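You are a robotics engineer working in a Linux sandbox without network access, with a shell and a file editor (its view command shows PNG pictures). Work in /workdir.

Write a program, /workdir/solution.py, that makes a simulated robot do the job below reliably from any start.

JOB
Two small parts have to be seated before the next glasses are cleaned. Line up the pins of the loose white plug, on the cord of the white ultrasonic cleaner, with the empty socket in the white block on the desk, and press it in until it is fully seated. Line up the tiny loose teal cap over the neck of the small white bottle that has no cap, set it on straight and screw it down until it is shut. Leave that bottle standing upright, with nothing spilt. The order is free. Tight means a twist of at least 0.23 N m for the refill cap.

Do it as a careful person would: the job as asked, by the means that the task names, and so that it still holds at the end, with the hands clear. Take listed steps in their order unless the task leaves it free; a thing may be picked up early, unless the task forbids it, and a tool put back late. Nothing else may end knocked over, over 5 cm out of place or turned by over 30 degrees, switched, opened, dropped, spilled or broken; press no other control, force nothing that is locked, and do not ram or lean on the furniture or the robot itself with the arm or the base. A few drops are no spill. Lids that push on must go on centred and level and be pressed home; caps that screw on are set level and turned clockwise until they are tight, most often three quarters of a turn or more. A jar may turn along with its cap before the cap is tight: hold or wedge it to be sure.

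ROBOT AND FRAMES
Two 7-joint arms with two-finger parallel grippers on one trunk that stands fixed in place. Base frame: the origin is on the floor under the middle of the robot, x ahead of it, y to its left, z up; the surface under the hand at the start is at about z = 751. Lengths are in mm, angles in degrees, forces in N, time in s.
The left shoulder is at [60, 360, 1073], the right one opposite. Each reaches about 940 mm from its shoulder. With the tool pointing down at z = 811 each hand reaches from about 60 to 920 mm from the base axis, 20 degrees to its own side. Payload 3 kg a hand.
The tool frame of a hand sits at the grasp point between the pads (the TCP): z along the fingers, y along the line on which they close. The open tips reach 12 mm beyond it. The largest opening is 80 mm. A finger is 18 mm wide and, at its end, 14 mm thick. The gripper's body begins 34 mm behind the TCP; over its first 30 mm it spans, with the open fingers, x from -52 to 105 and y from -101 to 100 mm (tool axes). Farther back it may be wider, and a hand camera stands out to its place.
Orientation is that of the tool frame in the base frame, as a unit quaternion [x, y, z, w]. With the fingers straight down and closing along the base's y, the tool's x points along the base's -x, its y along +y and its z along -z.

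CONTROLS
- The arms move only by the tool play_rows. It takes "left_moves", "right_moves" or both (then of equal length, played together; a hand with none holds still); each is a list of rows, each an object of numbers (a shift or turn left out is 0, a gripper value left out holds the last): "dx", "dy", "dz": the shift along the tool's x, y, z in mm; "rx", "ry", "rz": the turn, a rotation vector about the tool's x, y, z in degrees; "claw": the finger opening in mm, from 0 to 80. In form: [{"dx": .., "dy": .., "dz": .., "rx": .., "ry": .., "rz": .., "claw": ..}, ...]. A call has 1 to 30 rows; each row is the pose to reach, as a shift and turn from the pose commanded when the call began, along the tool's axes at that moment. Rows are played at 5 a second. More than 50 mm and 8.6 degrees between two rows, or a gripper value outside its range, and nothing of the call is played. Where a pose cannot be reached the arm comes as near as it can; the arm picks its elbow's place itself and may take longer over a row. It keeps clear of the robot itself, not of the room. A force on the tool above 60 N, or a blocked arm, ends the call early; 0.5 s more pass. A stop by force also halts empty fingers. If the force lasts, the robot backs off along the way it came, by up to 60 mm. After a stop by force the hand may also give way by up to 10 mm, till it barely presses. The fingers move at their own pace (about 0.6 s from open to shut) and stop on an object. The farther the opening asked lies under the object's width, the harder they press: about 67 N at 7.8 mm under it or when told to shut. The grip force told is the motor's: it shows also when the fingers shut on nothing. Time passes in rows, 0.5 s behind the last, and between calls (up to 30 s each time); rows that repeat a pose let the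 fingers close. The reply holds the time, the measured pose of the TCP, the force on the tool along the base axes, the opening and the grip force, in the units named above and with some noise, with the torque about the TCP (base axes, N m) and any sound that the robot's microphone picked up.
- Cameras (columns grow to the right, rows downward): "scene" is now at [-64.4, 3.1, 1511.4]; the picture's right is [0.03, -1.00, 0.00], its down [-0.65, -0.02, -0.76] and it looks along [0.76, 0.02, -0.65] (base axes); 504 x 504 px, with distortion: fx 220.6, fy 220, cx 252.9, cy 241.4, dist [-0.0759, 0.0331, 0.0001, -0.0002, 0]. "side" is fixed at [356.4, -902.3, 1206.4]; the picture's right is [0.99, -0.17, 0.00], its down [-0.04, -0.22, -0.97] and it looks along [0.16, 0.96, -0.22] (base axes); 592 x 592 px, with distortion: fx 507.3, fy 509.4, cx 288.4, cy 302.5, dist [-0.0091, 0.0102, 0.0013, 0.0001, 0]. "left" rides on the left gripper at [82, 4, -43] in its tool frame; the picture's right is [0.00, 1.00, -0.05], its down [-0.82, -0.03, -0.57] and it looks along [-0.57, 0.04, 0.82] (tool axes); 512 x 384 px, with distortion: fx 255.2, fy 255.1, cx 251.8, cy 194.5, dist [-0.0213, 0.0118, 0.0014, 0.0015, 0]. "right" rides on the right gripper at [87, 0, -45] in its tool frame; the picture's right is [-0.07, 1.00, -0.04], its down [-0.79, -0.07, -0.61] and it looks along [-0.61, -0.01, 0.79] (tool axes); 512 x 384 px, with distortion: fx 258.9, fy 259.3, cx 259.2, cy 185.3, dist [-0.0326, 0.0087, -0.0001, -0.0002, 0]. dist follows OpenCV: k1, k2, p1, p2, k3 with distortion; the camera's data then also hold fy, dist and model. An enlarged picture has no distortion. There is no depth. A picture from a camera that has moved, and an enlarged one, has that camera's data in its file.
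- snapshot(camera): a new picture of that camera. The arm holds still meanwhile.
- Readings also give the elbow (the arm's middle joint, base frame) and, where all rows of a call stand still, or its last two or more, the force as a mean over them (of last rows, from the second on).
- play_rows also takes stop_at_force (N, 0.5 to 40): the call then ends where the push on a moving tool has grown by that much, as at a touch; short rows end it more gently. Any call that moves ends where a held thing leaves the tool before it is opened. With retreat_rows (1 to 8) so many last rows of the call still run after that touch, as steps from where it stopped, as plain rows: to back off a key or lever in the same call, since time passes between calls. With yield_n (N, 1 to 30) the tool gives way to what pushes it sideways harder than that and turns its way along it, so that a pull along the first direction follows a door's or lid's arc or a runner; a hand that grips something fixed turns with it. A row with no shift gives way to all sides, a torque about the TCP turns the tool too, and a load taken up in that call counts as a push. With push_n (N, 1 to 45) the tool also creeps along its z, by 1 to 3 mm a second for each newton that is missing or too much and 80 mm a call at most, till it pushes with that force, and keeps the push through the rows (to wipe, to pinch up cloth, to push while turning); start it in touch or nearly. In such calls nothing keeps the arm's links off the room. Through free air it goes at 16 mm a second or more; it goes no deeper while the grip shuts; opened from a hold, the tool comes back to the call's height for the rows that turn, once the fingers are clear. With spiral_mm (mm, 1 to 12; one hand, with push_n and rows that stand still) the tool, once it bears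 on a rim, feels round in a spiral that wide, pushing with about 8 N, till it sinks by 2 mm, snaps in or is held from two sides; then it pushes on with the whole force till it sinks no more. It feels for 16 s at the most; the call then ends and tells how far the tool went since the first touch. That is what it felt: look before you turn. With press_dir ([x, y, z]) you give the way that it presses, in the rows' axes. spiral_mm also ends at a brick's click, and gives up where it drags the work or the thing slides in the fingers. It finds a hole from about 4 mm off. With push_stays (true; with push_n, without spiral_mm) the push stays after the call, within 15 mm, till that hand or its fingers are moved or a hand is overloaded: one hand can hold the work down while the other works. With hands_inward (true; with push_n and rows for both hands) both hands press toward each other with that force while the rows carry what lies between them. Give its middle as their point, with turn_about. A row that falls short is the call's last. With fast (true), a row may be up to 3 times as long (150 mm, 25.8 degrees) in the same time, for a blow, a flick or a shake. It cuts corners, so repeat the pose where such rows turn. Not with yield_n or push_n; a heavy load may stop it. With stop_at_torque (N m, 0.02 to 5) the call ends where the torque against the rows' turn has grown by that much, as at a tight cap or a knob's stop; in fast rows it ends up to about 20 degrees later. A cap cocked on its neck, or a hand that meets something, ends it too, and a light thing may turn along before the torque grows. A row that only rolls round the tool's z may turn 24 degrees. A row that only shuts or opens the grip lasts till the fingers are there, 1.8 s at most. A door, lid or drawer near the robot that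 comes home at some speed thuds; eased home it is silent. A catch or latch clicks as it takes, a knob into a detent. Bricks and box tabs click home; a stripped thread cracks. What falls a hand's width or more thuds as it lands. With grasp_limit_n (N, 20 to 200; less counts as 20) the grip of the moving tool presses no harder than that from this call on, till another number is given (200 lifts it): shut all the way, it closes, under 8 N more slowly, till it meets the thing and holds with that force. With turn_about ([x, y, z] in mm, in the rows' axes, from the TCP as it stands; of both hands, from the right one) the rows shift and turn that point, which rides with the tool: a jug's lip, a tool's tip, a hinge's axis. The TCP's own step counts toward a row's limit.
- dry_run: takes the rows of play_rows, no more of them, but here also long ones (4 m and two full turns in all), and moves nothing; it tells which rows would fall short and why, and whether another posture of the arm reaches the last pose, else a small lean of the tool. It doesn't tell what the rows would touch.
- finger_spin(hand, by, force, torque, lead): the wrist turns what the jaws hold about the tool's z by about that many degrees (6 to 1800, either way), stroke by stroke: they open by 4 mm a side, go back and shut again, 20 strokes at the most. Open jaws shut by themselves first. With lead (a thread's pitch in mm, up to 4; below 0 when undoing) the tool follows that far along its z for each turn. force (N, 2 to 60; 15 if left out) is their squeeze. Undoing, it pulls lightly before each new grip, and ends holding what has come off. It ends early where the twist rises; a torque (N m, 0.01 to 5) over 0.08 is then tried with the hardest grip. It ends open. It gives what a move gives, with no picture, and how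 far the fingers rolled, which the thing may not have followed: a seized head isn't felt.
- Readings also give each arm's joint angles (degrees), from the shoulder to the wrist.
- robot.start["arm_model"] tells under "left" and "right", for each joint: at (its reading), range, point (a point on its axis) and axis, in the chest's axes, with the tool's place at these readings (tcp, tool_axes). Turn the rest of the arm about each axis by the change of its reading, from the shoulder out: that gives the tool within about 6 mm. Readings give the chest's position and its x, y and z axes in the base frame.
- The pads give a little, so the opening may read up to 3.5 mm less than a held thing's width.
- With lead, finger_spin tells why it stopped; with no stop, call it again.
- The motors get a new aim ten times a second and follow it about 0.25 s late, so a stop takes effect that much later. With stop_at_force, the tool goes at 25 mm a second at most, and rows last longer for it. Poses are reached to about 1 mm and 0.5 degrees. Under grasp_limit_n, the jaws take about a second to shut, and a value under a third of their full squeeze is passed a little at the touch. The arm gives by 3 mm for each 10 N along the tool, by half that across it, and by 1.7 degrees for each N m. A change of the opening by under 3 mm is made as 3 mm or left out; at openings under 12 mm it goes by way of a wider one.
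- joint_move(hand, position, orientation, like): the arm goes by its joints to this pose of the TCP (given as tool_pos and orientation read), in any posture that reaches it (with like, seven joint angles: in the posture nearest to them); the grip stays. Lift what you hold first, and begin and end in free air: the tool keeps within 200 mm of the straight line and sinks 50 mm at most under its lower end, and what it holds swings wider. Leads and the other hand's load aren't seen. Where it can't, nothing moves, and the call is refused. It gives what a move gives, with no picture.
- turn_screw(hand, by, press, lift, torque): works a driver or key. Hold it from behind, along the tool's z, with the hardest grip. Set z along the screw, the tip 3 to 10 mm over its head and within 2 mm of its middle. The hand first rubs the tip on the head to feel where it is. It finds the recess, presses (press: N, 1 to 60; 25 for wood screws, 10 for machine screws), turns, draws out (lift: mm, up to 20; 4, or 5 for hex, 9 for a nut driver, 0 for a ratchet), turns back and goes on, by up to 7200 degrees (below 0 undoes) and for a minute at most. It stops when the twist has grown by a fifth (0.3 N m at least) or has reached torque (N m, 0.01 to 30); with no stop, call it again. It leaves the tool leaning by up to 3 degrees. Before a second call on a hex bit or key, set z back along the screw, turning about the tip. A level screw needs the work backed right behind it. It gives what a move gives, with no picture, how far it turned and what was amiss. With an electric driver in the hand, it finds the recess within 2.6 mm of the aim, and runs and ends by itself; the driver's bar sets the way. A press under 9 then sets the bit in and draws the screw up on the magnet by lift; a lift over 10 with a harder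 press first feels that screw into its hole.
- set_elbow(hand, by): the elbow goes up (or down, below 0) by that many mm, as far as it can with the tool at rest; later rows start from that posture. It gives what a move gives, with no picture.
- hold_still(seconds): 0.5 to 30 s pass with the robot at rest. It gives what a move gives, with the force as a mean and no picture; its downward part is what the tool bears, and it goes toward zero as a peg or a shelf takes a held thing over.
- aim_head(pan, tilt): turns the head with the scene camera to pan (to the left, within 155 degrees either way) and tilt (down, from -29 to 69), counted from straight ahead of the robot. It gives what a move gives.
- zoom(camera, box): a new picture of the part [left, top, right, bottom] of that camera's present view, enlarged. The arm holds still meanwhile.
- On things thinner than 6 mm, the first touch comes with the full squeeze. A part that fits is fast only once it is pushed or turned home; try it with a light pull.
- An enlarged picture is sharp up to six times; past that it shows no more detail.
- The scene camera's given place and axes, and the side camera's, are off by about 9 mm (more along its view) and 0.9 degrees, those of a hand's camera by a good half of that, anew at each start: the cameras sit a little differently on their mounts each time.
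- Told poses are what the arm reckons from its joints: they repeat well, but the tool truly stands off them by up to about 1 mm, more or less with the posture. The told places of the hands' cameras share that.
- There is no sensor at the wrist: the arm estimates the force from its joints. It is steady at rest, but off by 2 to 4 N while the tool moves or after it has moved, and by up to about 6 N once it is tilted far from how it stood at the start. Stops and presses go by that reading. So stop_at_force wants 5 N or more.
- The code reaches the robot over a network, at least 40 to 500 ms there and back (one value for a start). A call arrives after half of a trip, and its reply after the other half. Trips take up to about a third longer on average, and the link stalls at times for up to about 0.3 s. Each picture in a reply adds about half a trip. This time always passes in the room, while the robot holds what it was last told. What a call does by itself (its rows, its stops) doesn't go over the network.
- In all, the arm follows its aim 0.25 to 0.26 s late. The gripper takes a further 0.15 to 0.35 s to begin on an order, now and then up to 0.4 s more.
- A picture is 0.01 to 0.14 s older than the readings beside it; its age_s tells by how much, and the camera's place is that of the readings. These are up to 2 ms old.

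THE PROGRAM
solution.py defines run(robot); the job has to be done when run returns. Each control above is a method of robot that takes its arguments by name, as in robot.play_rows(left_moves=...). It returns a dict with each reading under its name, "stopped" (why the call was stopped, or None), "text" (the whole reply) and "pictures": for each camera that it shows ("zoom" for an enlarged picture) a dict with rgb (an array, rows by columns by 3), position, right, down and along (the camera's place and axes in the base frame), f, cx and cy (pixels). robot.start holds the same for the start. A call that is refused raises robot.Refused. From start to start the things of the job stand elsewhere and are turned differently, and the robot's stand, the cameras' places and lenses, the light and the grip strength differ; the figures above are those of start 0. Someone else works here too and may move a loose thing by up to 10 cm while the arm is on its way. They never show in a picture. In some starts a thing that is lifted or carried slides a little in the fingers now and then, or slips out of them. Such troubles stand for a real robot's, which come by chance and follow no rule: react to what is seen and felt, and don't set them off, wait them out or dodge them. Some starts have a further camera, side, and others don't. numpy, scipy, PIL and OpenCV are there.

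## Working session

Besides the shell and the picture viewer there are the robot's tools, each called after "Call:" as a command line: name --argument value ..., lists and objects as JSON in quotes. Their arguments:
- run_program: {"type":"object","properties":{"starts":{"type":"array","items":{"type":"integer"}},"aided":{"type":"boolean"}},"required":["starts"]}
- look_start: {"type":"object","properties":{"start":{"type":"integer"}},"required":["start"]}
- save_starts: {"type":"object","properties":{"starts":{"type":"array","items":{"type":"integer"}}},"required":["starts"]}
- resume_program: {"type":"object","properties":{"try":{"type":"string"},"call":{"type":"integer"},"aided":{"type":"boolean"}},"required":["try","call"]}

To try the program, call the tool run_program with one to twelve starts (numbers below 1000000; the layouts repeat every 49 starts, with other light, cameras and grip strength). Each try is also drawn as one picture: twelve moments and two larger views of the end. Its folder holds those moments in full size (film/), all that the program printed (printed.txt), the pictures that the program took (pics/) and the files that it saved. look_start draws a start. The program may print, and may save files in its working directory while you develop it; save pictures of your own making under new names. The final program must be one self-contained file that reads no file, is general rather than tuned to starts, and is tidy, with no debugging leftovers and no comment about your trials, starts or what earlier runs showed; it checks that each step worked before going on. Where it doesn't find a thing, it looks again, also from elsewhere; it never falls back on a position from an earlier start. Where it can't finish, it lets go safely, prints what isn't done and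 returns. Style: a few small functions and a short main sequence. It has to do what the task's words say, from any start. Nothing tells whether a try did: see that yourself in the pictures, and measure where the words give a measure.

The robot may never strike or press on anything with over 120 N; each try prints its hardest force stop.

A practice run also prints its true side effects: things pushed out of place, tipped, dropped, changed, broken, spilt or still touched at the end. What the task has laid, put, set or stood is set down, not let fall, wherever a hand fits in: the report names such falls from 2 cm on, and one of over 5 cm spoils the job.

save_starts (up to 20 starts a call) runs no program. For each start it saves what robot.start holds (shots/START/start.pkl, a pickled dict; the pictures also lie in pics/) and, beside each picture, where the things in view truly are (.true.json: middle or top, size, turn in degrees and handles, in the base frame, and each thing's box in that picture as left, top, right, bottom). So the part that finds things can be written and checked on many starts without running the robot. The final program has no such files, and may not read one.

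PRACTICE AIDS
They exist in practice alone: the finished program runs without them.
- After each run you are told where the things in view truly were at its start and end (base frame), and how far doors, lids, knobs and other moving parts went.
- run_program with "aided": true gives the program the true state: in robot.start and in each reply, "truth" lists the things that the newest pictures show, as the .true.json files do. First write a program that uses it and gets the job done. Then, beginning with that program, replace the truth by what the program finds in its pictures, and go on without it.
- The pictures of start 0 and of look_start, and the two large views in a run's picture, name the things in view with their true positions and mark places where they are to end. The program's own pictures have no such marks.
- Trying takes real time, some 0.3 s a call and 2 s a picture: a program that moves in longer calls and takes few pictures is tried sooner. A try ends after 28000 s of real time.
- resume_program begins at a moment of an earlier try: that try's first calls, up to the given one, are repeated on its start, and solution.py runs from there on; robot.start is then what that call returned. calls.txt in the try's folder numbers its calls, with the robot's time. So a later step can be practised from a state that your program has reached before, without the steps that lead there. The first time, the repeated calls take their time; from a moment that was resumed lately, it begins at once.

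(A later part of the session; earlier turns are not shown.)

View /tmp/m.png

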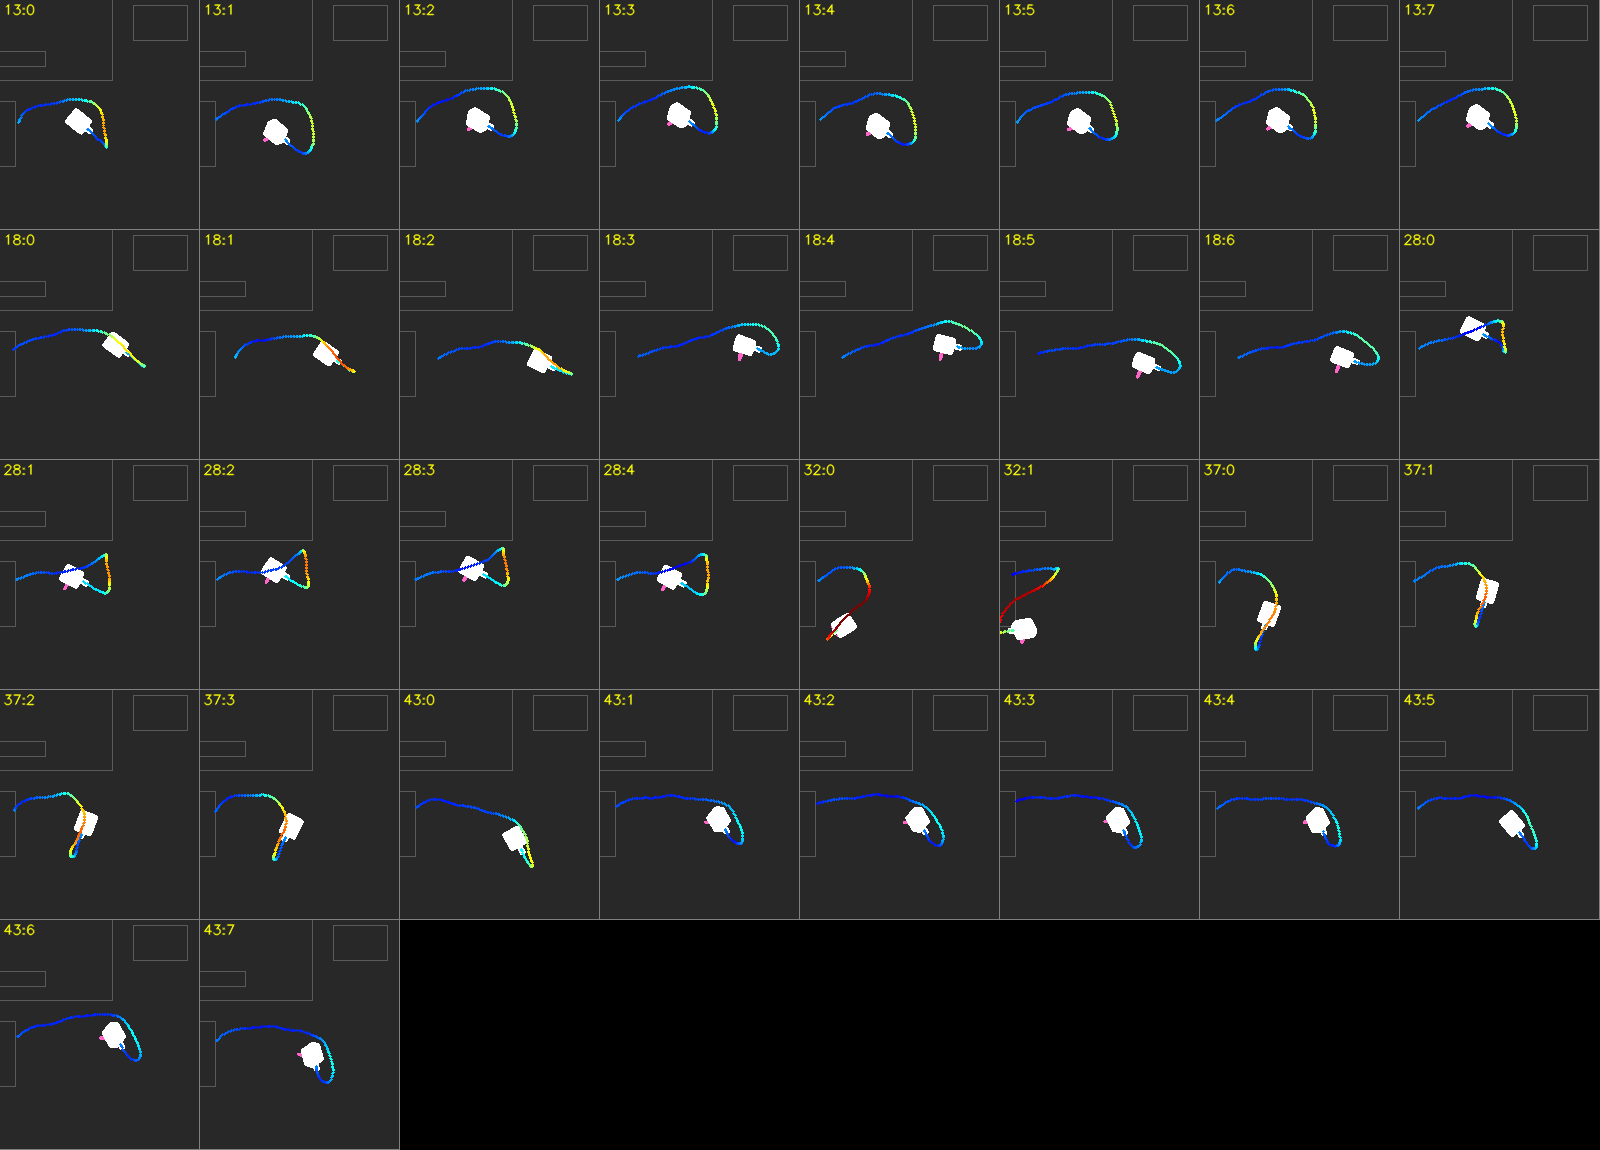

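```bash
cd /workdir && wc -l src/*.py && cat src/a_head.py src/b_arm.py src/c_move.py
```

```text
   90 src/a_head.py
   64 src/b_arm.py
  288 src/c_move.py
   82 src/d_view.py
   87 src/e_fit.py
  184 src/f_find.py
  174 src/g_cap.py
  173 src/h_plug.py
  156 src/i_plugging.py
   23 src/j_main.py
 1321 total
"""Screw the cap on the refill bottle and plug in the ultrasonic cleaner.

Lengths are in mm and angles in degrees; a pose is a 4 x 4 matrix in the base frame.
"""
import contextlib
import itertools
from collections import namedtuple

import cv2
import numpy as np
from scipy import ndimage
from scipy.optimize import least_squares
from scipy.spatial.distance import cdist
from scipy.spatial.transform import Rotation
from scipy.stats import binom

UP = np.array([0.0, 0.0, 1.0])
TEAL, WHITE = (-1, 1, 0), (1, 1, -1)
PLUG_WIDTH, SLEEVE_WIDTH, PLAY = 38, 10, 14
PLUG_CLAW = PLUG_WIDTH + PLAY
CORD_OUTLET, CORD_LENGTH = (-165, 292, 16), 380
SWING_SPOTS = (-180, 55, 0), (-195, 100, 0), (-240, 110, 0)
RNG = np.random.default_rng(0)
SEEDS = np.array([(-a, 20, a, 110, b, 40, c) for a in (-40, 0, 40) for b in (-90, 0, 90) for c in (-130, 40)], float)

Plan = namedtuple("Plan", "worth arm route postures")
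Fit = namedtuple("Fit", "share place")


class Failed(Exception):
    """A step could not be done."""


# ---------------------------------------------------------------- geometry

def unit(v):
    return v / np.maximum(np.linalg.norm(v, axis=-1, keepdims=True), 1e-9)


def length(v):
    return np.linalg.norm(v, axis=-1)


def pose(place=(0, 0, 0), turn=(0, 0, 0)):
    """Pose (or a stack of poses) from a place and a rotation vector."""
    place, turn = np.broadcast_arrays(np.asarray(place, float), np.asarray(turn, float))
    T = np.tile(np.eye(4), place.shape[:-1] + (1, 1))
    T[..., :3, :3] = Rotation.from_rotvec(np.radians(turn)).as_matrix()
    T[..., :3, 3] = place
    return T


def turn_of(T):
    return np.degrees(Rotation.from_matrix(T[..., :3, :3]).as_rotvec())


def inverse(T):
    return np.linalg.inv(T)


def apply(T, points):
    points = np.asarray(points, float)
    if points.ndim == 1:
        return T[..., :3, :3] @ points + T[..., :3, 3]
    return points @ np.swapaxes(T[..., :3, :3], -1, -2) + T[..., None, :3, 3]


def shifted(T, by):
    return pose(by) @ T


def tool_pose(place, heading, lean=0.0):
    """Fingers down with the camera towards heading, then the fingers swung that way by lean."""
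    return pose(place, (0, 0, heading)) @ pose(turn=(0, -lean, 0)) @ pose(turn=(180, 0, 0))


def bearing(v):
    return np.degrees(np.arctan2(v[1], v[0]))


def heading_of(tool):
    return bearing(np.cross(UP, tool[:3, 1]))


def between(A, B, shares):
    """Poses on the straight way from A to B."""
    step = inverse(A) @ B
    return [A @ pose(step[..., :3, 3] * s, turn_of(step) * s) for s in shares]


# ---------------------------------------------------------------- arm model and planning

class Kinematics:
    """One arm as a chain of joints, wrapped in spheres. Works on stacks of postures."""

    def __init__(self, model, chest, camera):
        self.zero = np.array(model["at"])
        self.low, self.high = np.array(model["range"]).T
        self.low[3] = 35  # keeps the elbow short of its full stretch
        self.points = np.array(model["point"]) + chest
        self.axes = unit(np.array(model["axis"]))
        self.cross = np.cross(np.eye(3), self.axes[:, None])
        self.tool = pose(np.array(model["tcp"]) + chest, turn_of(np.array(model["tool_axes"]).T))
        shoulder, elbow, wrist = self.points[[1, 3, 4]]
        back = self.axes[4] * np.sign(self.axes[4] @ (elbow - wrist))
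        forearm = ((0, 0, 58), (0, 65, 62), (70, 88, 42), (130, 80, 42), (190, 40, 62), (250, 0, 65), (320, 0, 68))
        self.links = [(4, wrist + b * back + s * self.axes[5], r) for b, s, r in forearm] + [
            (2, elbow, 95), (2, (shoulder + elbow) / 2, 90),
            (0, shoulder, 125), (0, shoulder - 140 * UP, 90), (0, shoulder - 280 * UP, 105)]
        self.hand = np.array(
            [(0, y, -53, 21) for y in np.linspace(-82, 82, 9)] + [(0, y, -80, 30) for y in np.linspace(-75, 75, 7)]
            + [(-38, y, z, 18) for y in (-12, 12) for z in (-54, -72)]
            + [(*apply(camera, (0, 0, -15)), 22), (60, 0, -78, 16)]
            + [(0, 88, -105, 16), (0, 0, -128, 50), (0, -62, -122, 32), (0, 0, -190, 56), (0, 0, -245, 56)])

    def chain(self, Q):
        """The motion of each link away from the model's posture."""
        a = np.radians(Q - self.zero)[..., None, None]
        R = np.eye(3) + np.sin(a) * self.cross + (1 - np.cos(a)) * (self.cross @ self.cross)
        T = np.tile(np.eye(4), Q.shape + (1, 1))
        T[..., :3, :3] = R
        T[..., :3, 3] = self.points - np.einsum("bjkl,jl->bjk", R, self.points)
        for j in range(1, 7):
            T[:, j] = T[:, j - 1] @ T[:, j]
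        return T

    def solve(self, Q, goals, steps=40):
        """Postures near Q that reach the goals, and which of them do."""
        for _ in range(steps):
            T = self.chain(Q)
            tool = T[:, 6] @ self.tool
            miss = np.c_[(goals[..., :3, 3] - tool[:, :3, 3]) / 300,
                         np.radians(turn_of(goals[..., :3, :3] @ tool[:, :3, :3].swapaxes(1, 2)))]
            axes = np.einsum("bjkl,jl->bjk", T[..., :3, :3], self.axes)
            points = np.einsum("bjkl,jl->bjk", T[..., :3, :3], self.points) + T[..., :3, 3]
            J = np.concatenate([np.cross(axes, tool[:, None, :3, 3] - points) / 300, axes], 2)
            step = np.degrees(J @ np.linalg.solve(J.swapaxes(1, 2) @ J + 1e-3 * np.eye(6), miss[..., None]))[..., 0]
            Q = np.clip(Q + step / np.maximum(1, length(step) / 40)[:, None], self.low + 2, self.high - 2)
        return Q, length(miss) < 2e-3

    def hand_spheres(self, claw):
        """Centres and radii in the tool frame. The fingertips are left out, as they go among the things."""
        hand = np.array([(0, claw / 2 + 14, -22, 13), (0, -claw / 2 - 14, -22, 13), *self.hand])
        return hand[:, :3], hand[:, 3]

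    def spheres(self, Q, claw):
        T, (hand, radii) = self.chain(Q), self.hand_spheres(claw)
        centres = [apply(T[:, 6] @ self.tool, hand)] + [apply(T[:, j], [c]) for j, c, _ in self.links]
        return np.concatenate(centres, 1), np.r_[radii, [r for _, _, r in self.links]]

    def slack(self, Q):
        return np.minimum(Q - self.low, self.high - Q).min(-1)


class Room:
    """Boxes that the arms keep clear of, in the desk frame.

    That frame lies on the desk under the socket's holes, with x into the socket and y to the left.
    """

    def __init__(self):
        self.desk = None
        self.boxes = {
            "shelf": [(-80, 95, 250), (235, 1000, 320)], "shelf end": [(-80, 68, 234), (235, 95, 320)],
            "shelf leg": [(50, 68, 0), (200, 105, 250)], "block": [(0, -54, 0), (70, 54, 128)],
            "cleaner": [(-252, 290, 0), (-122, 500, 100)], "glasses": [(-52, 229, 0), (-22, 365, 44)],
            "temples": [(-40, 240, 0), (115, 380, 42)],
            "lamp": [(-80, -240, 285), (240, -60, 460)], "monitor": [(70, 400, 320), (170, 1030, 680)],
            "jug": [(-530, 615, 0), (-245, 940, 150)], "left things": [(-300, 545, 0), (235, 1200, 130)],
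            "back": [(130, -400, 0), (400, 1200, 250)], "wall": [(240, -900, 0), (400, 1500, 1500)],
            "side wall": [(-1500, -900, 0), (400, -720, 1500)]}

    def at(self, *point):
        return apply(self.desk, point)

    def note_bottle(self, foot):
        """The bottle is kept as its axis; clearance() adds its radius."""
        x, y, _ = apply(inverse(self.desk), foot)
        self.boxes["bottle"] = [(x, y, 0), (x, y, 90)]

    def clearance(self, centres, radii, skip):
        """For each set of spheres, the least gap to the boxes and the least height over the desk."""
        local = apply(inverse(self.desk), centres).astype(np.float32).T.copy()
        gaps = np.inf
        for name, box in self.boxes.items():
            if name not in skip:
                gap = np.sqrt(sum((v - v.clip(low, high)) ** 2 for v, low, high in zip(local, *np.float32(box))))
                gaps = np.minimum(gaps, gap - 23 * (name == "bottle"))
        return (gaps.T - radii).min(1), (local[2].T - radii).min(1)

    def hides(self, target, eye):
        line = np.linspace(target + unit(eye - target), eye, 100)[None]
        return self.clearance(line, 0, skip=("glasses", "temples", "jug"))[0][0] <= 0


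class Arm:
    """One arm: its readings, its moves and the choice of its postures."""

    def __init__(self, cell, side):
        self.cell, self.side, self.width = cell, side, 0
        self.mount = inverse(self.tool) @ cell.lenses[side].pose
        self.kin = Kinematics(cell.state["arm_model"][side], cell.state["chest position"], self.mount)
        self.rest = tool_pose((400, 480 if side == "left" else -480, 1200), 180)

    def read(self, name):
        return np.array(self.cell.state[f"{self.side}_{name}"], float)

    @property
    def tool(self):
        return pose(self.read("tool_pos"), Rotation.from_quat(self.read("orientation")).as_rotvec(degrees=True))

    @property
    def other(self):
        return self.cell.right if self.side == "left" else self.cell.left

    def play(self, steps, claw=None, **options):
        """Play steps given in the tool frame; tells why the call was stopped, if it was."""
        rows = [dict(zip(("dx", "dy", "dz", "rx", "ry", "rz"), map(float, (*T[:3, 3], *turn_of(T))))) for T in steps]
        if claw is not None:
            rows = [dict(row, claw=float(claw)) for row in rows]
        return self.cell.do("play_rows", **{f"{self.side}_moves": rows}, **options)["stopped"]

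    def move(self, goal, pace=40, **options):
        """Go straight to the goal. The last row is short, so that the arm settles exactly."""
        step = inverse(self.tool) @ goal
        way, turn = length(step[:3, 3]), length(turn_of(step))
        count = int(max(way / pace, turn / 8)) + 1
        if count > 28:
            return self.move(between(self.tool, goal, [0.5])[0], pace, **options) or self.move(goal, pace, **options)
        last = 1 / max(way / 2.5, turn / 1.2, 1)
        shares = [*np.linspace(0, 1 - last, count + 1)[1:], 1] if last < 0.5 else [1]
        return self.play(between(np.eye(4), step, shares), **options)

    def settle(self, goal):
        """Go to the goal and take out what error is left."""
        self.move(goal, 20)
        for _ in range(3):
            step = inverse(self.tool) @ goal
            if max(length(step[:3, 3]), length(turn_of(step))) < 0.3:
                break
            self.play([step @ pose((0, 0, -2.5))] * 2 + [step])

    def grip(self, claw, force=200):
        self.play([np.eye(4)], claw, grasp_limit_n=force)

    def clearance(self, Q, claw, skip=(), beside=None):
        """For each posture, the least gap to the room and the robot, and the least height over the desk."""
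        centres, radii = self.kin.spheres(Q, claw)
        gap, height = self.cell.room.clearance(centres[:, :-3], radii[:-3], skip)
        beside = self.other.read("joint angles") if beside is None else beside
        others, sizes = self.other.kin.spheres(beside[None], 60)
        apart = (cdist(centres.reshape(-1, 3), others[0]) - sizes).min(1).reshape(len(Q), -1)
        own = length(centres[:, :-8, None] - centres[:, None, -4:]) - radii[:-8, None] - radii[-4:]
        return np.minimum(gap, np.minimum((apart - radii).min(1), own.min((1, 2)))), height

    def hand_gaps(self, routes, claw, floor=0, skip=()):
        """For each route (a list of poses), the least gap that the hand alone has at its poses."""
        centres, radii = self.kin.hand_spheres(claw)
        gap, height = self.cell.room.clearance(apply(np.reshape(routes, (-1, 4, 4)), centres), radii, skip)
        return np.minimum(gap, height - floor).reshape(len(routes), -1).min(1)

    def choose(self, routes, claw, merit=0.0, margin=25, least=0, floor=0, skip=(), beside=None, seeds=SEEDS):
        """Of several routes the best that the arm can follow clear of everything, or None."""
        routes, now, gap = np.array(routes), self.read("joint angles"), self.hand_gaps(routes, claw, floor, skip)
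        merit = RNG.normal(merit, self.cell.variety, len(routes))
        promise = np.where(gap > least, merit + 2 * np.minimum(gap / margin, 1), -np.inf)
        order, best = np.argsort(-promise)[:min(900, (gap > least).sum())], None
        for batch in (order[k:k + 30] for k in range(0, len(order), 30)):
            if best and best.worth > promise[batch[0]] + 0.3:
                break
            index = np.repeat(batch, len(seeds) + 1)
            Q = np.tile([now, *seeds], (len(batch), 1))[:, None]
            ease = np.full(len(Q), np.inf)
            for step in range(4 * routes.shape[1] - 3):
                goals, = between(routes[index, step // 4], routes[index, (step + 3) // 4], [step % 4 / 4])
                postures, keep = self.kin.solve(Q[:, -1], goals, 5 if step else 20)
                gap_now, height = self.clearance(postures, claw, skip, beside)
                gap_now = np.minimum(gap_now, height - floor)
                ease = np.minimum(ease, 2 * np.minimum(gap_now / margin, 1) + np.minimum(self.kin.slack(postures) / 20, 1))
                keep &= gap_now > least
                Q, index, ease = np.concatenate([Q, postures[:, None]], 1)[keep], index[keep], ease[keep]
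                if not len(Q):
                    break
            worth = ease + merit[index] - length(Q[:, 1, :5:2]) / 400 - length(Q[:, 1] - now) / 600
            best = best_plan([best] + [Plan(w, self, routes[i], q[1::4]) for w, i, q in zip(worth, index, Q)])
        return best

    def rate(self, ways):
        """For chains of postures: their cost, the way covered along each, and how far it stays within safe gaps."""
        Q = ways.reshape(-1, 7)
        gap, height = np.reshape(self.clearance(Q, self.read("finger_gap")), (2, len(ways), -1))
        places = (self.kin.chain(Q)[:, 6] @ self.kin.tool)[:, :3, 3].reshape(len(ways), -1, 3)
        strides = length(np.gradient(places, axis=1)) + 2 * length(np.gradient(ways, axis=1))
        risk = 60 * np.maximum(0, 1 - gap / 90) ** 3 + 30 * np.maximum(0, 1 - height / 160) ** 2
        run, gap = strides.cumsum(1), np.minimum(gap, height)
        needed = np.minimum(gap[:, :1] + run / 12, gap[:, -1:] + (run[:, -1:] - run) / 12).clip(max=45) - 10
        return (strides * (1 + risk)).sum(1), run, (gap - needed).min(1)

    def way_to(self, goal):
        """Postures that lead to the goal in short stages, well clear of things and high over the desk."""
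        curve = binom.pmf(range(5), 4, np.linspace(0, 1, 60)[:, None])
        best = np.linspace(self.read("joint angles"), goal, 5)
        for spread in (0, 35, 50, 70):
            middle = best
            while spread > 4:
                knots = np.tile(best, (32, 1, 1))
                knots[1:, 1:4] = RNG.normal(middle[1:4], spread, (31, 3, 7)).clip(self.kin.low + 5, self.kin.high - 5)
                cost, _, safety = self.rate(curve @ knots)
                knots = knots[np.argsort(cost - 100 * np.minimum(safety, 0))]
                best, middle, spread = knots[0], knots[:6].mean(0), spread * 0.8
            cost, run, safety = (value[0] for value in self.rate(curve @ best[None]))
            if safety > 0 and (spread or cost < 1.3 * run[-1]):
                stops = np.linspace(0, run[-1], int(run[-1] / 220) + 2)[1:]
                return (curve @ best)[np.searchsorted(run, stops)]
        raise Failed("the arm has no clear way")

    def travel(self, goal):
        """Go to a posture by the joints."""
        for Q in self.way_to(goal):
            T = self.kin.chain(Q[None])[0, 6] @ self.kin.tool
            if self.cell.do("joint_move", hand=self.side, position=T[:3, 3].tolist(), like=Q.tolist(),
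                            orientation=Rotation.from_matrix(T[:3, :3]).as_quat().tolist())["stopped"]:
                raise Failed("the arm met something on its way")

    def park(self):
        if length((self.tool - self.rest)[:3, 3]) > 20:
            self.travel(sure(self.choose([[self.rest]], 80)).postures[0])

    def view(self, target, reach):
        """An enlarged picture of what lies within reach of the target."""
        return self.cell.zoom(self.side, self.tool @ self.mount, target, reach)

    def aim(self, target, side, slope, distance, rolls=range(-180, 180, 30)):
        """Point the camera at the target from about that side, slope and distance; tells whether it could."""
        for back, drop, swing in itertools.product((0, 50, 110, 190), (0, 12, -12), (0, 20, -20)):
            camera = pose(target, (side + swing + 90) * UP) @ pose(turn=(drop - slope - 90, 0, 0))
            camera = camera @ pose((0, 0, -distance - back))
            if not self.cell.room.hides(target, camera[:3, 3]):
                routes = [[camera @ pose(turn=roll * UP) @ inverse(self.mount)] for roll in rolls]
                plan = self.choose(routes, 80, margin=80, least=45, floor=65)
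                if plan:
                    self.travel(plan.postures[0])
                    return True
        return False

    def approach(self, goal):
        """Go to the goal gently; on meeting something, go back."""
        start = self.tool
        if self.move(goal, 5, stop_at_force=12):
            self.move(start, 15)
            raise Failed("the hand met something on its way")
        self.settle(goal)

    def holds(self):
        return abs(self.read("finger_gap") - self.width) < 5

    def take(self, width, force=200):
        self.width = width
        self.grip(0, force)
        if not self.holds():
            raise Failed("the fingers missed what they should take")

    def carry(self, way):
        for goal in way:
            if self.move(goal, 15) or not self.holds():
                raise Failed("what the hand carried slipped out or got caught")

    def put_down(self, way):
        """Carry what is held along the way, the last leg of it only till it touches."""
        self.carry(way[:-1])
        self.move(way[-1], 5, stop_at_force=7)

    def press(self, direction, force, **options):
        self.play([np.eye(4)] * 12, push_n=force, press_dir=(direction @ self.tool[:3, :3]).tolist(), **options)

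    def withdraw(self, claw, way):
        """Let go and draw back along the fingers, as far as there is room for it."""
        self.grip(claw)
        ways = np.linspace(20, way, 5)
        routes = [[self.tool, self.tool @ pose(-back * UP)] for back in ways]
        plan = self.choose(routes, claw, ways / 50, margin=10, least=-30, floor=-30, skip=["bottle"], seeds=())
        self.move((plan.route if plan else routes[0])[1], 15)


def best_plan(plans):
    return max(filter(None, plans), key=lambda plan: plan.worth, default=None)


def sure(plan):
    if plan is None:
        raise Failed("no arm can get there")
    return plan


def begin(plans):
    """Bring an arm to the start of the best of the plans."""
    plan = sure(best_plan(plans))
    plan.arm.other.park()
    plan.arm.travel(plan.postures[0])
    return plan


class Cell:
    """The robot with its newest readings, and the room."""

    def __init__(self, robot):
        self.robot, self.state, self.room, self.sounds = robot, dict(robot.start), Room(), ""
        self.variety = 0.0  # grows with each new try of a step, so that other plans get their turn
        self.lenses = {name: View(picture) for name, picture in robot.start["pictures"].items()}
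        self.corrections = {name: np.eye(4) for name in self.lenses}
        self.arms = self.left, self.right = Arm(self, "left"), Arm(self, "right")

    def do(self, control, **arguments):
        try:
            reply = getattr(self.robot, control)(**arguments)
        except self.robot.Refused as refusal:
            raise Failed(f"{control} was refused: {refusal}") from None
        self.state.update(reply)
        self.sounds += "".join(line for line in reply["text"].splitlines() if line.startswith("heard"))
        return reply

    def park(self):
        for arm in self.arms:
            arm.park()

    def turn_head(self, pan, tilt):
        self.do("aim_head", pan=pan, tilt=tilt)
        self.lenses["scene"] = View(self.do("snapshot", camera="scene")["pictures"]["scene"])

    def view(self, target, reach):
        """An enlarged picture from the head of what lies within reach of the target."""
        return self.zoom("scene", self.lenses["scene"].pose, target, reach)

    def zoom(self, camera, place, target, reach):
        lens = self.lenses[camera]
        x, y, depth = apply(inverse(place @ self.corrections[camera]), target)
        half = lens.size * min(0.5, reach * lens.focal / depth / lens.size[1])
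        middle = np.clip(lens.middle + lens.focal * np.array([x, y]) / depth, half, lens.size - half)
        box = [int(v) for v in (*(middle - half), *(middle + half))]
        return View(self.do("zoom", camera=camera, box=box)["pictures"]["zoom"], self.corrections[camera])
```

```bash
cd /workdir && cat src/h_plug.py
```

```text
# ---------------------------------------------------------------- the plug

def seat_of(room, spin):
    """The plug's pose in the socket: cord down with a spin of 0, cord up with 180."""
    return room.desk @ pose((-11.5, 0, 80), (0, 0, -90)) @ pose(turn=(90, 0, 0)) @ pose(turn=spin * UP)


def about(point, turn):
    """The motion that turns things about a point, by a rotation vector."""
    return pose(point, turn) @ pose(-point)


def coil(hand, cord):
    """The turn of an upright hand at that place that would take the coils out of the cord: its writhe, undone."""
    far = np.outer(np.geomspace(3, 3000, 150), UP)
    line = np.r_[hand + far[::-1], np.linspace(hand, cord[0] + 10 * UP, 10)[:-1],
                 cord + np.linspace(10 * UP, 0, len(cord)), cord[-1] - far]
    steps, apart = np.gradient(line, axis=0), line[:, None] - line
    return -np.degrees(((np.cross(steps[:, None], steps) * apart).sum(2) / (length(apart) ** 3 + 1)).sum() / 2)


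def unwindings(room, plug, cord, beside):
    """Turns about the vertical, with their merits, that point the plug's cord at the robot and free it of the hand.

    The first undoes all coils; a coil on the cleaner's side may also be pulled out into a twist.
    beside tells where the hand comes down, as the cord may arch right over the plug.
    """
    hand = apply(plug, (beside, 0, 0))
    turns = np.arange(-720, 721, 360) - bearing(plug[:3, 1] @ room.desk[:3, :3])
    coiled, wound = coil(hand, cord), 180 - np.unwrap(bearing((cord[::-1] - hand).T), period=360)[-1]
    turns = np.unique([turns[abs(turns - wanted).argmin()] for wanted in (coiled, max(coiled, wound))])
    unwindings.coil = coiled  # DEBUG
    return [(turn, -((turn - coiled) / 250) ** 2) for turn in turns]


def way_in(grasp, aside=0):
    """Poses that bring the hand down beside a grasp and then over to it, so that a finger pushes the cord away."""
    return [grasp @ pose((0, aside, -100)), grasp @ pose((0, aside, -32)), grasp]


def width_at(grasp, plug):
    """The plug's width between the fingers: that of its body, or of the sleeve round its cord."""
    return SLEEVE_WIDTH if (inverse(plug) @ grasp)[1, 3] < -25 else PLUG_WIDTH


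def hindrance(arm, grasp, cord, claw):
    """How badly the hand gets into the cord, or its fingertips into other things, on the way to a grasp."""
    gap, height = arm.cell.room.clearance(apply(grasp, [[(0, side * (claw / 2 + 7), 2) for side in (1, -1)]]), 11, ())
    swept = np.concatenate([apply(inverse(grasp), cord) + back * UP for back in range(0, 100, 6)])
    centres, radii = arm.kin.hand_spheres(claw)
    depths = (radii + 5 - cdist(swept, centres)).reshape(17, -1).max(1)
    return depths.clip(0).sum() / (claw - 12) + max(0, 4 - gap[0], 6 - height[0])


def sidesteps(grasp, cord, claw):
    """How far to either side of a grasp the hand has to come down, for the cord never to get between its fingers."""
    x, y, z = apply(inverse(grasp), cord[12:]).T
    passing, reach = (abs(x) < 11) & (z < 12), claw / 2 + 14
    if (abs(y[passing & (z > -26)]) < reach - 3).any():
        return set()
    free = [aside for aside in range(-24, 25, 4) if (abs(y[passing & (z <= -26)] - aside) > reach + 3).all()]
    return {min(side, key=abs) for side in ([a for a in free if a <= 0], [a for a in free if a >= 0]) if side}


def side_grasps(plug, slants):
    """Ways to take the plug by its sides: tool pose, the plug's pose in the hand, and merit.

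    The closing fingers swivel the plug square to them, but they do not roll it.
    """
    level = np.clip(np.degrees(np.arctan(plug[2, 0] / plug[2, 2])), -22, 22)
    for swivel, roll in itertools.product((0, 12, -12, 22, -22), {0, level * (abs(level) > 10)}):
        for slant, way_round in itertools.product(slants, (1, -1)):
            grip = pose(turn=(0, roll, 0)) @ tool_pose((0, 0, 0), 90 * way_round, -slant * way_round) @ pose(-7 * UP)
            yield about(plug[:3, 3], swivel * UP) @ plug @ grip, inverse(grip), -(swivel / 25) ** 2 - (roll / 16) ** 2


def sleeve_grasps(plug):
    """The same for taking it by the round sleeve of its cord, which serves even when it lies on its side."""
    for roll, slant, way_round in itertools.product(range(-65, 15, 5), (0, -12, -24, -36), (1, -1)):
        grip = pose((0, slant / 20 - 31, 2), (0, roll, 0)) @ tool_pose((0, 0, 0), 90 * way_round, -slant * way_round)
        yield plug @ grip @ pose(-2 * UP), inverse(grip @ pose(-2 * UP)), -0.5


def end_grasps(plug):
    """The same for taking it by its ends, beside the cord."""
    for slant, way_round in itertools.product(range(0, 360, 10), (0, 180)):
        grip = tool_pose(2 * UP, way_round, slant) @ pose(-19.5 * UP)
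        yield plug @ grip, inverse(grip), -1 - 3 * grip[2, 2] ** 8


def reaches(cell, grasps, plug, cord):
    """The same for those of the grasps that keep clear of the cord, with the way in for the tool pose."""
    for grasp, held, merit in grasps:
        claw = width_at(grasp, plug) + PLAY
        if grasp[2, 2] < 0 and cell.right.hand_gaps([[grasp]], claw)[0] > 3:
            for aside in sidesteps(grasp, cord, claw):
                yield way_in(grasp, aside), held, merit - hindrance(cell.right, grasp, cord, claw) - (aside / 14) ** 2


def elbow_room(room, spot):
    """The merit of a spot in the desk frame, by its distance from the bottle."""
    return min(0, length(np.subtract(spot, room.boxes["bottle"][0])) - 170) / 30


def swings(room, grasp, turn):
    """Ways, with their merits, to turn the upright hand over the open desk. A cord still coiled bears no pull."""
    here = (inverse(room.desk) @ grasp)[:3, 3] * (1, 1, 0)
    for spot, early, short in itertools.product(SWING_SPOTS, (0, 0.5, 1), (0, 40, 80)):
        places = np.linspace(here + early * (spot - here), spot, 4)
        headings = heading_of(grasp) + np.linspace(0, turn - np.clip(turn, -short, short), 4)
        pull = max(0, length(places[0] - CORD_OUTLET) - length(here - CORD_OUTLET))
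        yield (pose(apply(room.desk, places + 85 * UP), np.outer(headings, UP)) * (1, -1, -1, 1),
               elbow_room(room, spot) - pull / 30 - short / 200 - abs(turn) / 400)


def plan_plugging(cell, plug, cord):
    """A plan that takes the plug, swings it round over the open desk and brings it to the socket, or None."""
    room, routes, merits = cell.room, [], []
    turns = {side: unwindings(room, plug, cord, 20 * side) for side in (-1, 0, 1)}
    ways_round = {0: side_grasps(plug, range(10, 70, 8)), 180: (*side_grasps(plug, range(-48, 9, 8)), *sleeve_grasps(plug))}
    for spin, grasps in ways_round.items():
        for way, held, merit in reaches(cell, grasps, plug, cord):
            lift, ends = shifted(way[2], 20 * UP), [seat_of(room, spin) @ pose(out * UP) @ inverse(held) for out in (50, 11)]
            merit -= 2 * (ends[0][2, 2] + 0.6) ** 2 + spin / 180
            for turn, ease in turns[np.sign(round(apply(inverse(plug) @ way[1], -20 * UP)[0] / 24))]:
                for swing, smoothness in swings(room, way[2], turn - spin):
                    routes.append([*way, lift, *swing, *ends])
                    merits.append(merit + ease + smoothness)
    return best_plan(arm.choose(routes, 44, merits, margin=20, least=3) for arm in cell.arms if routes)


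def resting_places(room, plug, cord):
    """Poses on the open desk that the springy cord will put up with, and their merits.

    They lie on an arc round the cleaner, with the plug turned a little out of its coil and its pins down.
    """
    turn, moved = min(unwindings(room, plug, cord, beside)[0][0] for beside in (-15, 15)), []
    for arc in range(-70, 50, 12):
        ease = np.sign(turn) * np.clip(abs(turn - arc) - 200, 0, 40)
        place = about(cord[-1], arc * UP) @ about(cord[5], ease * UP) @ plug
        spot = (inverse(room.desk) @ place)[:3, 3]
        moved.append((place, elbow_room(room, spot) - (length(spot - (-190, 100, 25)) / 80) ** 2))
    for place, merit in sorted(moved, key=lambda pair: -pair[1])[:3]:
        upright = pose(place[:3, 3], (bearing(place[:3, 1]) - 90) * UP) @ pose(turn=(22, 0, 0))
        for rest in (*between(place, upright, (0, 0.3, 0.6, 1)), *upright @ pose(turn=np.outer((-40, -20, 20), (1, 0, 0)))):
            drop = apply(rest, np.concatenate(PLUG))[:, 2].min() - room.desk[2, 3] - 1
            yield shifted(rest, -drop * UP), merit - length(turn_of(inverse(upright) @ rest)) / 20


def plan_shifting(cell, plug, cord):
    """A plan that lays the plug where it is easier to take, or None."""
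    places, routes, merits = list(resting_places(cell.room, plug, cord)), [], []
    for way, held, merit in reaches(cell, (*side_grasps(plug, range(0, 360, 10)), *end_grasps(plug)), plug, cord):
        for rest, room_there in places:
            put = rest @ inverse(held)
            routes.append([*way, shifted(way[2], 15 * UP), shifted(put, 15 * UP), put, put @ pose(-75 * UP)])
            merits.append(merit + room_there - max(0, cell.room.desk[2, 3] + 17 - put[2, 3]))
    return best_plan(arm.choose(routes, PLUG_CLAW, merits, margin=20, least=3) for arm in cell.arms if routes)


def plan_dragging(cell, cord):
    """A plan that draws the plug by its cord, in an arc round the cleaner, out to the open desk, or None."""
    outlet, routes, merits = cell.room.at(*CORD_OUTLET), [], []
    arc = bearing(cell.room.at(-195, 100, 0) - outlet) - bearing(cord[0] - outlet)
    for k, skew, way_round, lean in itertools.product(range(12, 70, 6), (0, 20, -20), (0, 180), range(-50, 51, 10)):
        place = np.maximum(cord[k], (-np.inf, -np.inf, outlet[2]))
        grasp = tool_pose(place, bearing(cord[k + 3] - cord[k - 3]) + skew + way_round, lean)
        drawn = [about(outlet, arc * share * UP) @ grasp for share in (0, 1 / 3, 2 / 3, 1)]
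        routes.append([grasp @ pose(-75 * UP), *drawn, drawn[-1] @ pose(-75 * UP)])
        merits.append(-hindrance(cell.right, grasp, cord, 36) - k / 50 - abs(skew) / 40 - length(place - cord[k]) / 5)
    return best_plan(arm.choose(routes, 36, merits, margin=20, least=3) for arm in cell.arms)
```

```bash
cd /workdir && cat src/i_plugging.py src/j_main.py
```

```text
def reach_for_plug(plan, plug):
    """Follow the plan as far as its grasp, looking at the plug twice on the way in case it has moved."""
    _, arm, route, _ = begin([plan])
    arm.grip(width_at(route[2], plug) + PLAY)
    seen = plug
    for stops in ([route[1], route[2] @ pose(-32 * UP)], [route[2]]):
        share, seen = fit(PLUG, seen, [arm.view(seen[:3, 3], 55)], (3, 3, 1, 4, 4, 4), (10, 7, 5, 4, 3, 2, 1.5, 1.5))
        moved = (seen @ inverse(plug) @ route[2] - route[2])[:3, 3] * (1, 1, 0)
        log('  confirm plug', round(share,2), (seen - plug)[:3, 3], turn_of(inverse(plug) @ seen))  # DEBUG
        if share < 0.55 or length(moved) > 15:
            arm.move(route[0], 15)
            raise Failed("the plug is no longer where it was seen")
        for stop in stops:
            arm.approach(shifted(stop, moved))


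def shift_plug(plan, plug):
    """Lay the plug elsewhere, and let it go little by little so that its cord does not fling it."""
    _, arm, route, _ = plan
    reach_for_plug(plan, plug)
    try:
        arm.take(PLUG_WIDTH)
        arm.put_down(route[3:-1])
        for claw in np.arange(arm.read("finger_gap"), PLUG_CLAW, 3.5)[1:]:
            arm.grip(claw)
    finally:
        arm.withdraw(PLUG_CLAW + 6, 75)


def drag_plug(plan):
    _, arm, route, _ = begin([plan])
    arm.grip(36)
    arm.approach(route[1])
    try:
        arm.take(6.5, 20)
        arm.carry(route[2:-1])
    finally:
        arm.withdraw(36, 75)


def plug_in_hand(arm, held):
    """The plug's pose in the hand, by a look at it."""
    plug = arm.tool @ held
    view = arm.view(plug[:3, 3], 42)
    guesses = [arm.tool @ pose(turn=(0, pitch, 0)) @ held @ pose(turn=(0, roll, 0))
               for pitch in (0, 15, -15) for roll in (0, 12, -12, 25, -25)]
    share, seen = best_fit(fit(PLUG, guess, [view], (1, 3, 3, 5, 4, 1), (6, 5, 4, 3, 2, 1.5, 1.2, 1)) for guess in guesses)
    d = inverse(plug) @ seen; log('  in hand', round(share,2), d[:3, 3], turn_of(d)); store('hand', view=pack(view), plug=plug, seen=seen, truth=tr().get(PN[0]), gap=arm.read('finger_gap'), tool=arm.tool)  # DEBUG
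    return inverse(arm.tool) @ seen


def enter_socket(arm, held, seat):
    """Bring the pins of the held plug into the holes, far enough for it to stay there."""
    inward, outs = -seat[:3, 2], np.array([4, 8, 11, 14])

    def gap():
        return (inverse(seat) @ arm.tool @ held)[2, 3]

    for _ in range(3):
        held = plug_in_hand(arm, held)
        plan = arm.choose([[seat @ pose(k * UP) @ inverse(held) for k in (50, 27, out)] for out in outs], 44, -outs / 2, seeds=())
        if not plan:
            raise Failed("the plug has turned in the fingers")
        ready, near, home = plan.route
        arm.settle(near)
        show(arm, '  near', PN + ['socket'])  # DEBUG
        arm.move(home, 2, stop_at_force=8)
        show(arm, '  touch %.1f' % gap(), PN)  # DEBUG
        if gap() > 15.5:
            arm.press(inward, 15, spiral_mm=5)
            show(arm, '  spiral %.1f' % gap(), PN)  # DEBUG
        if gap() < 15.5:
            arm.move(shifted(arm.tool, (home - arm.tool)[:3, 3] @ inward * inward), 2, stop_at_force=15)
            show(arm, '  in %.1f' % gap(), PN)  # DEBUG
            return
        arm.carry([ready])
    raise Failed("the pins did not find the holes")


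def insert_plug(plan, plug):
    """Carry the plug to the socket and leave it sticking there; failing that, lay it back."""
    _, arm, route, _ = plan
    width = width_at(route[2], plug)
    seat = seat_of(arm.cell.room, 0 if (route[-1] @ inverse(route[2]) @ plug)[2, 1] > 0 else 180)
    reach_for_plug(plan, plug)
    try:
        arm.take(width)
        arm.carry(route[3:-1])
        try:
            enter_socket(arm, inverse(route[-2]) @ seat @ pose(50 * UP), seat)
        except Failed:
            arm.put_down(route[-2:1:-1])
            raise
    finally:
        arm.withdraw(width + PLAY, 70)


def bring_plug(cell):
    """Lay the plug where one grasp can bring it to the socket, if need be, and stick it in."""
    for moves in range(4):
        plug, cord = find_plug(cell)
        cell.right.park()
        direct = plan_plugging(cell, plug, cord)
        shift = None if direct and direct.worth > 0.5 - 1.5 * moves else plan_shifting(cell, plug, cord)
        if shift:
            shift_plug(shift, plug)
        elif direct:
            return insert_plug(direct, plug)
        else:
            drag_plug(plan_dragging(cell, cord))
    raise Failed("the plug could not be laid within reach")


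def press_plug(cell):
    """Press the plug home with the tips of the shut fingers, in small steps till it has snapped in."""
    room, routes, merits = cell.room, [], []
    inward = room.desk[:3, 0]
    for lean, heading, way_round in itertools.product((85, 75, 65), (0, 15, -15, 30), (1, -1)):
        tip = room.desk @ tool_pose((-23, 0, 80), heading + 90 - 90 * way_round, lean * way_round) @ pose(-12 * UP)
        routes.append([shifted(tip, ahead * inward) for ahead in (-60, 1)])
        merits.append(-((90 - lean) / 20) ** 2 - (heading / 20) ** 2 + way_round / 4)
    _, arm, route, _ = begin([arm.choose(routes, 0, merits, margin=20, least=3) for arm in cell.arms])
    log('  press with', arm.side, brief(route[0])); gap = lambda: (route[1] - arm.tool)[:3, 3] @ inward - 3  # DEBUG
    arm.grip(0, 20)
    try:
        arm.move(route[1], 3, stop_at_force=6)
        show(arm, '  touch %.1f' % gap(), PN)  # DEBUG
        for _ in range(40):
            stopped = arm.play([pose(1.3 * inward @ arm.tool[:3, :3])])
            show(arm, '  press %.1f' % gap(), PN)  # DEBUG
            if stopped or -arm.read("wrist_force") @ inward > (30 if "snap" in cell.sounds else 50):
                return
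            if (arm.tool - route[1])[:3, 3] @ inward > 4:
                raise Failed("the plug is not in the socket")
    finally:
        arm.move(route[0], 10)
        show(arm, '  after', PN + ['socket'])  # DEBUG
        arm.grip(80)


def socket_is_empty(cell):
    cell.park()
    holes = cell.room.at(0, 0, 80)
    return find_holes(cell.view(holes, 70), holes[2]) is not None


def plug_in(cell):
    find_bottle(cell)
    if socket_is_empty(cell):
        cell.sounds = ""
        bring_plug(cell)
    press_plug(cell)
    if "snap" not in cell.sounds or socket_is_empty(cell):
        raise Failed("the plug did not go home")


# ---------------------------------------------------------------- the job

def persist(step, cell, tries):
    """Try the step till it works; tells whether it did."""
    for count in range(tries):
        cell.variety = 0.15 * count
        try:
            step(cell)
            return True
        except Failed as trouble:
            print(f"{step.__name__}, try {count + 1}: {trouble}")
            log('TROUBLE', step.__name__, trouble); dump()  # DEBUG
    return False


def run(robot):
    cell = Cell(robot)
    ready = persist(survey, cell, 3)
    if not (ready and persist(plug_in, cell, 7)):
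        print("Not done: the plug is not seated in the socket.")
    if not (ready and persist(shut_bottle, cell, 7)):
        print("Not done: the cap is not screwed tight on the bottle.")
    persist(Cell.park, cell, 3)
```

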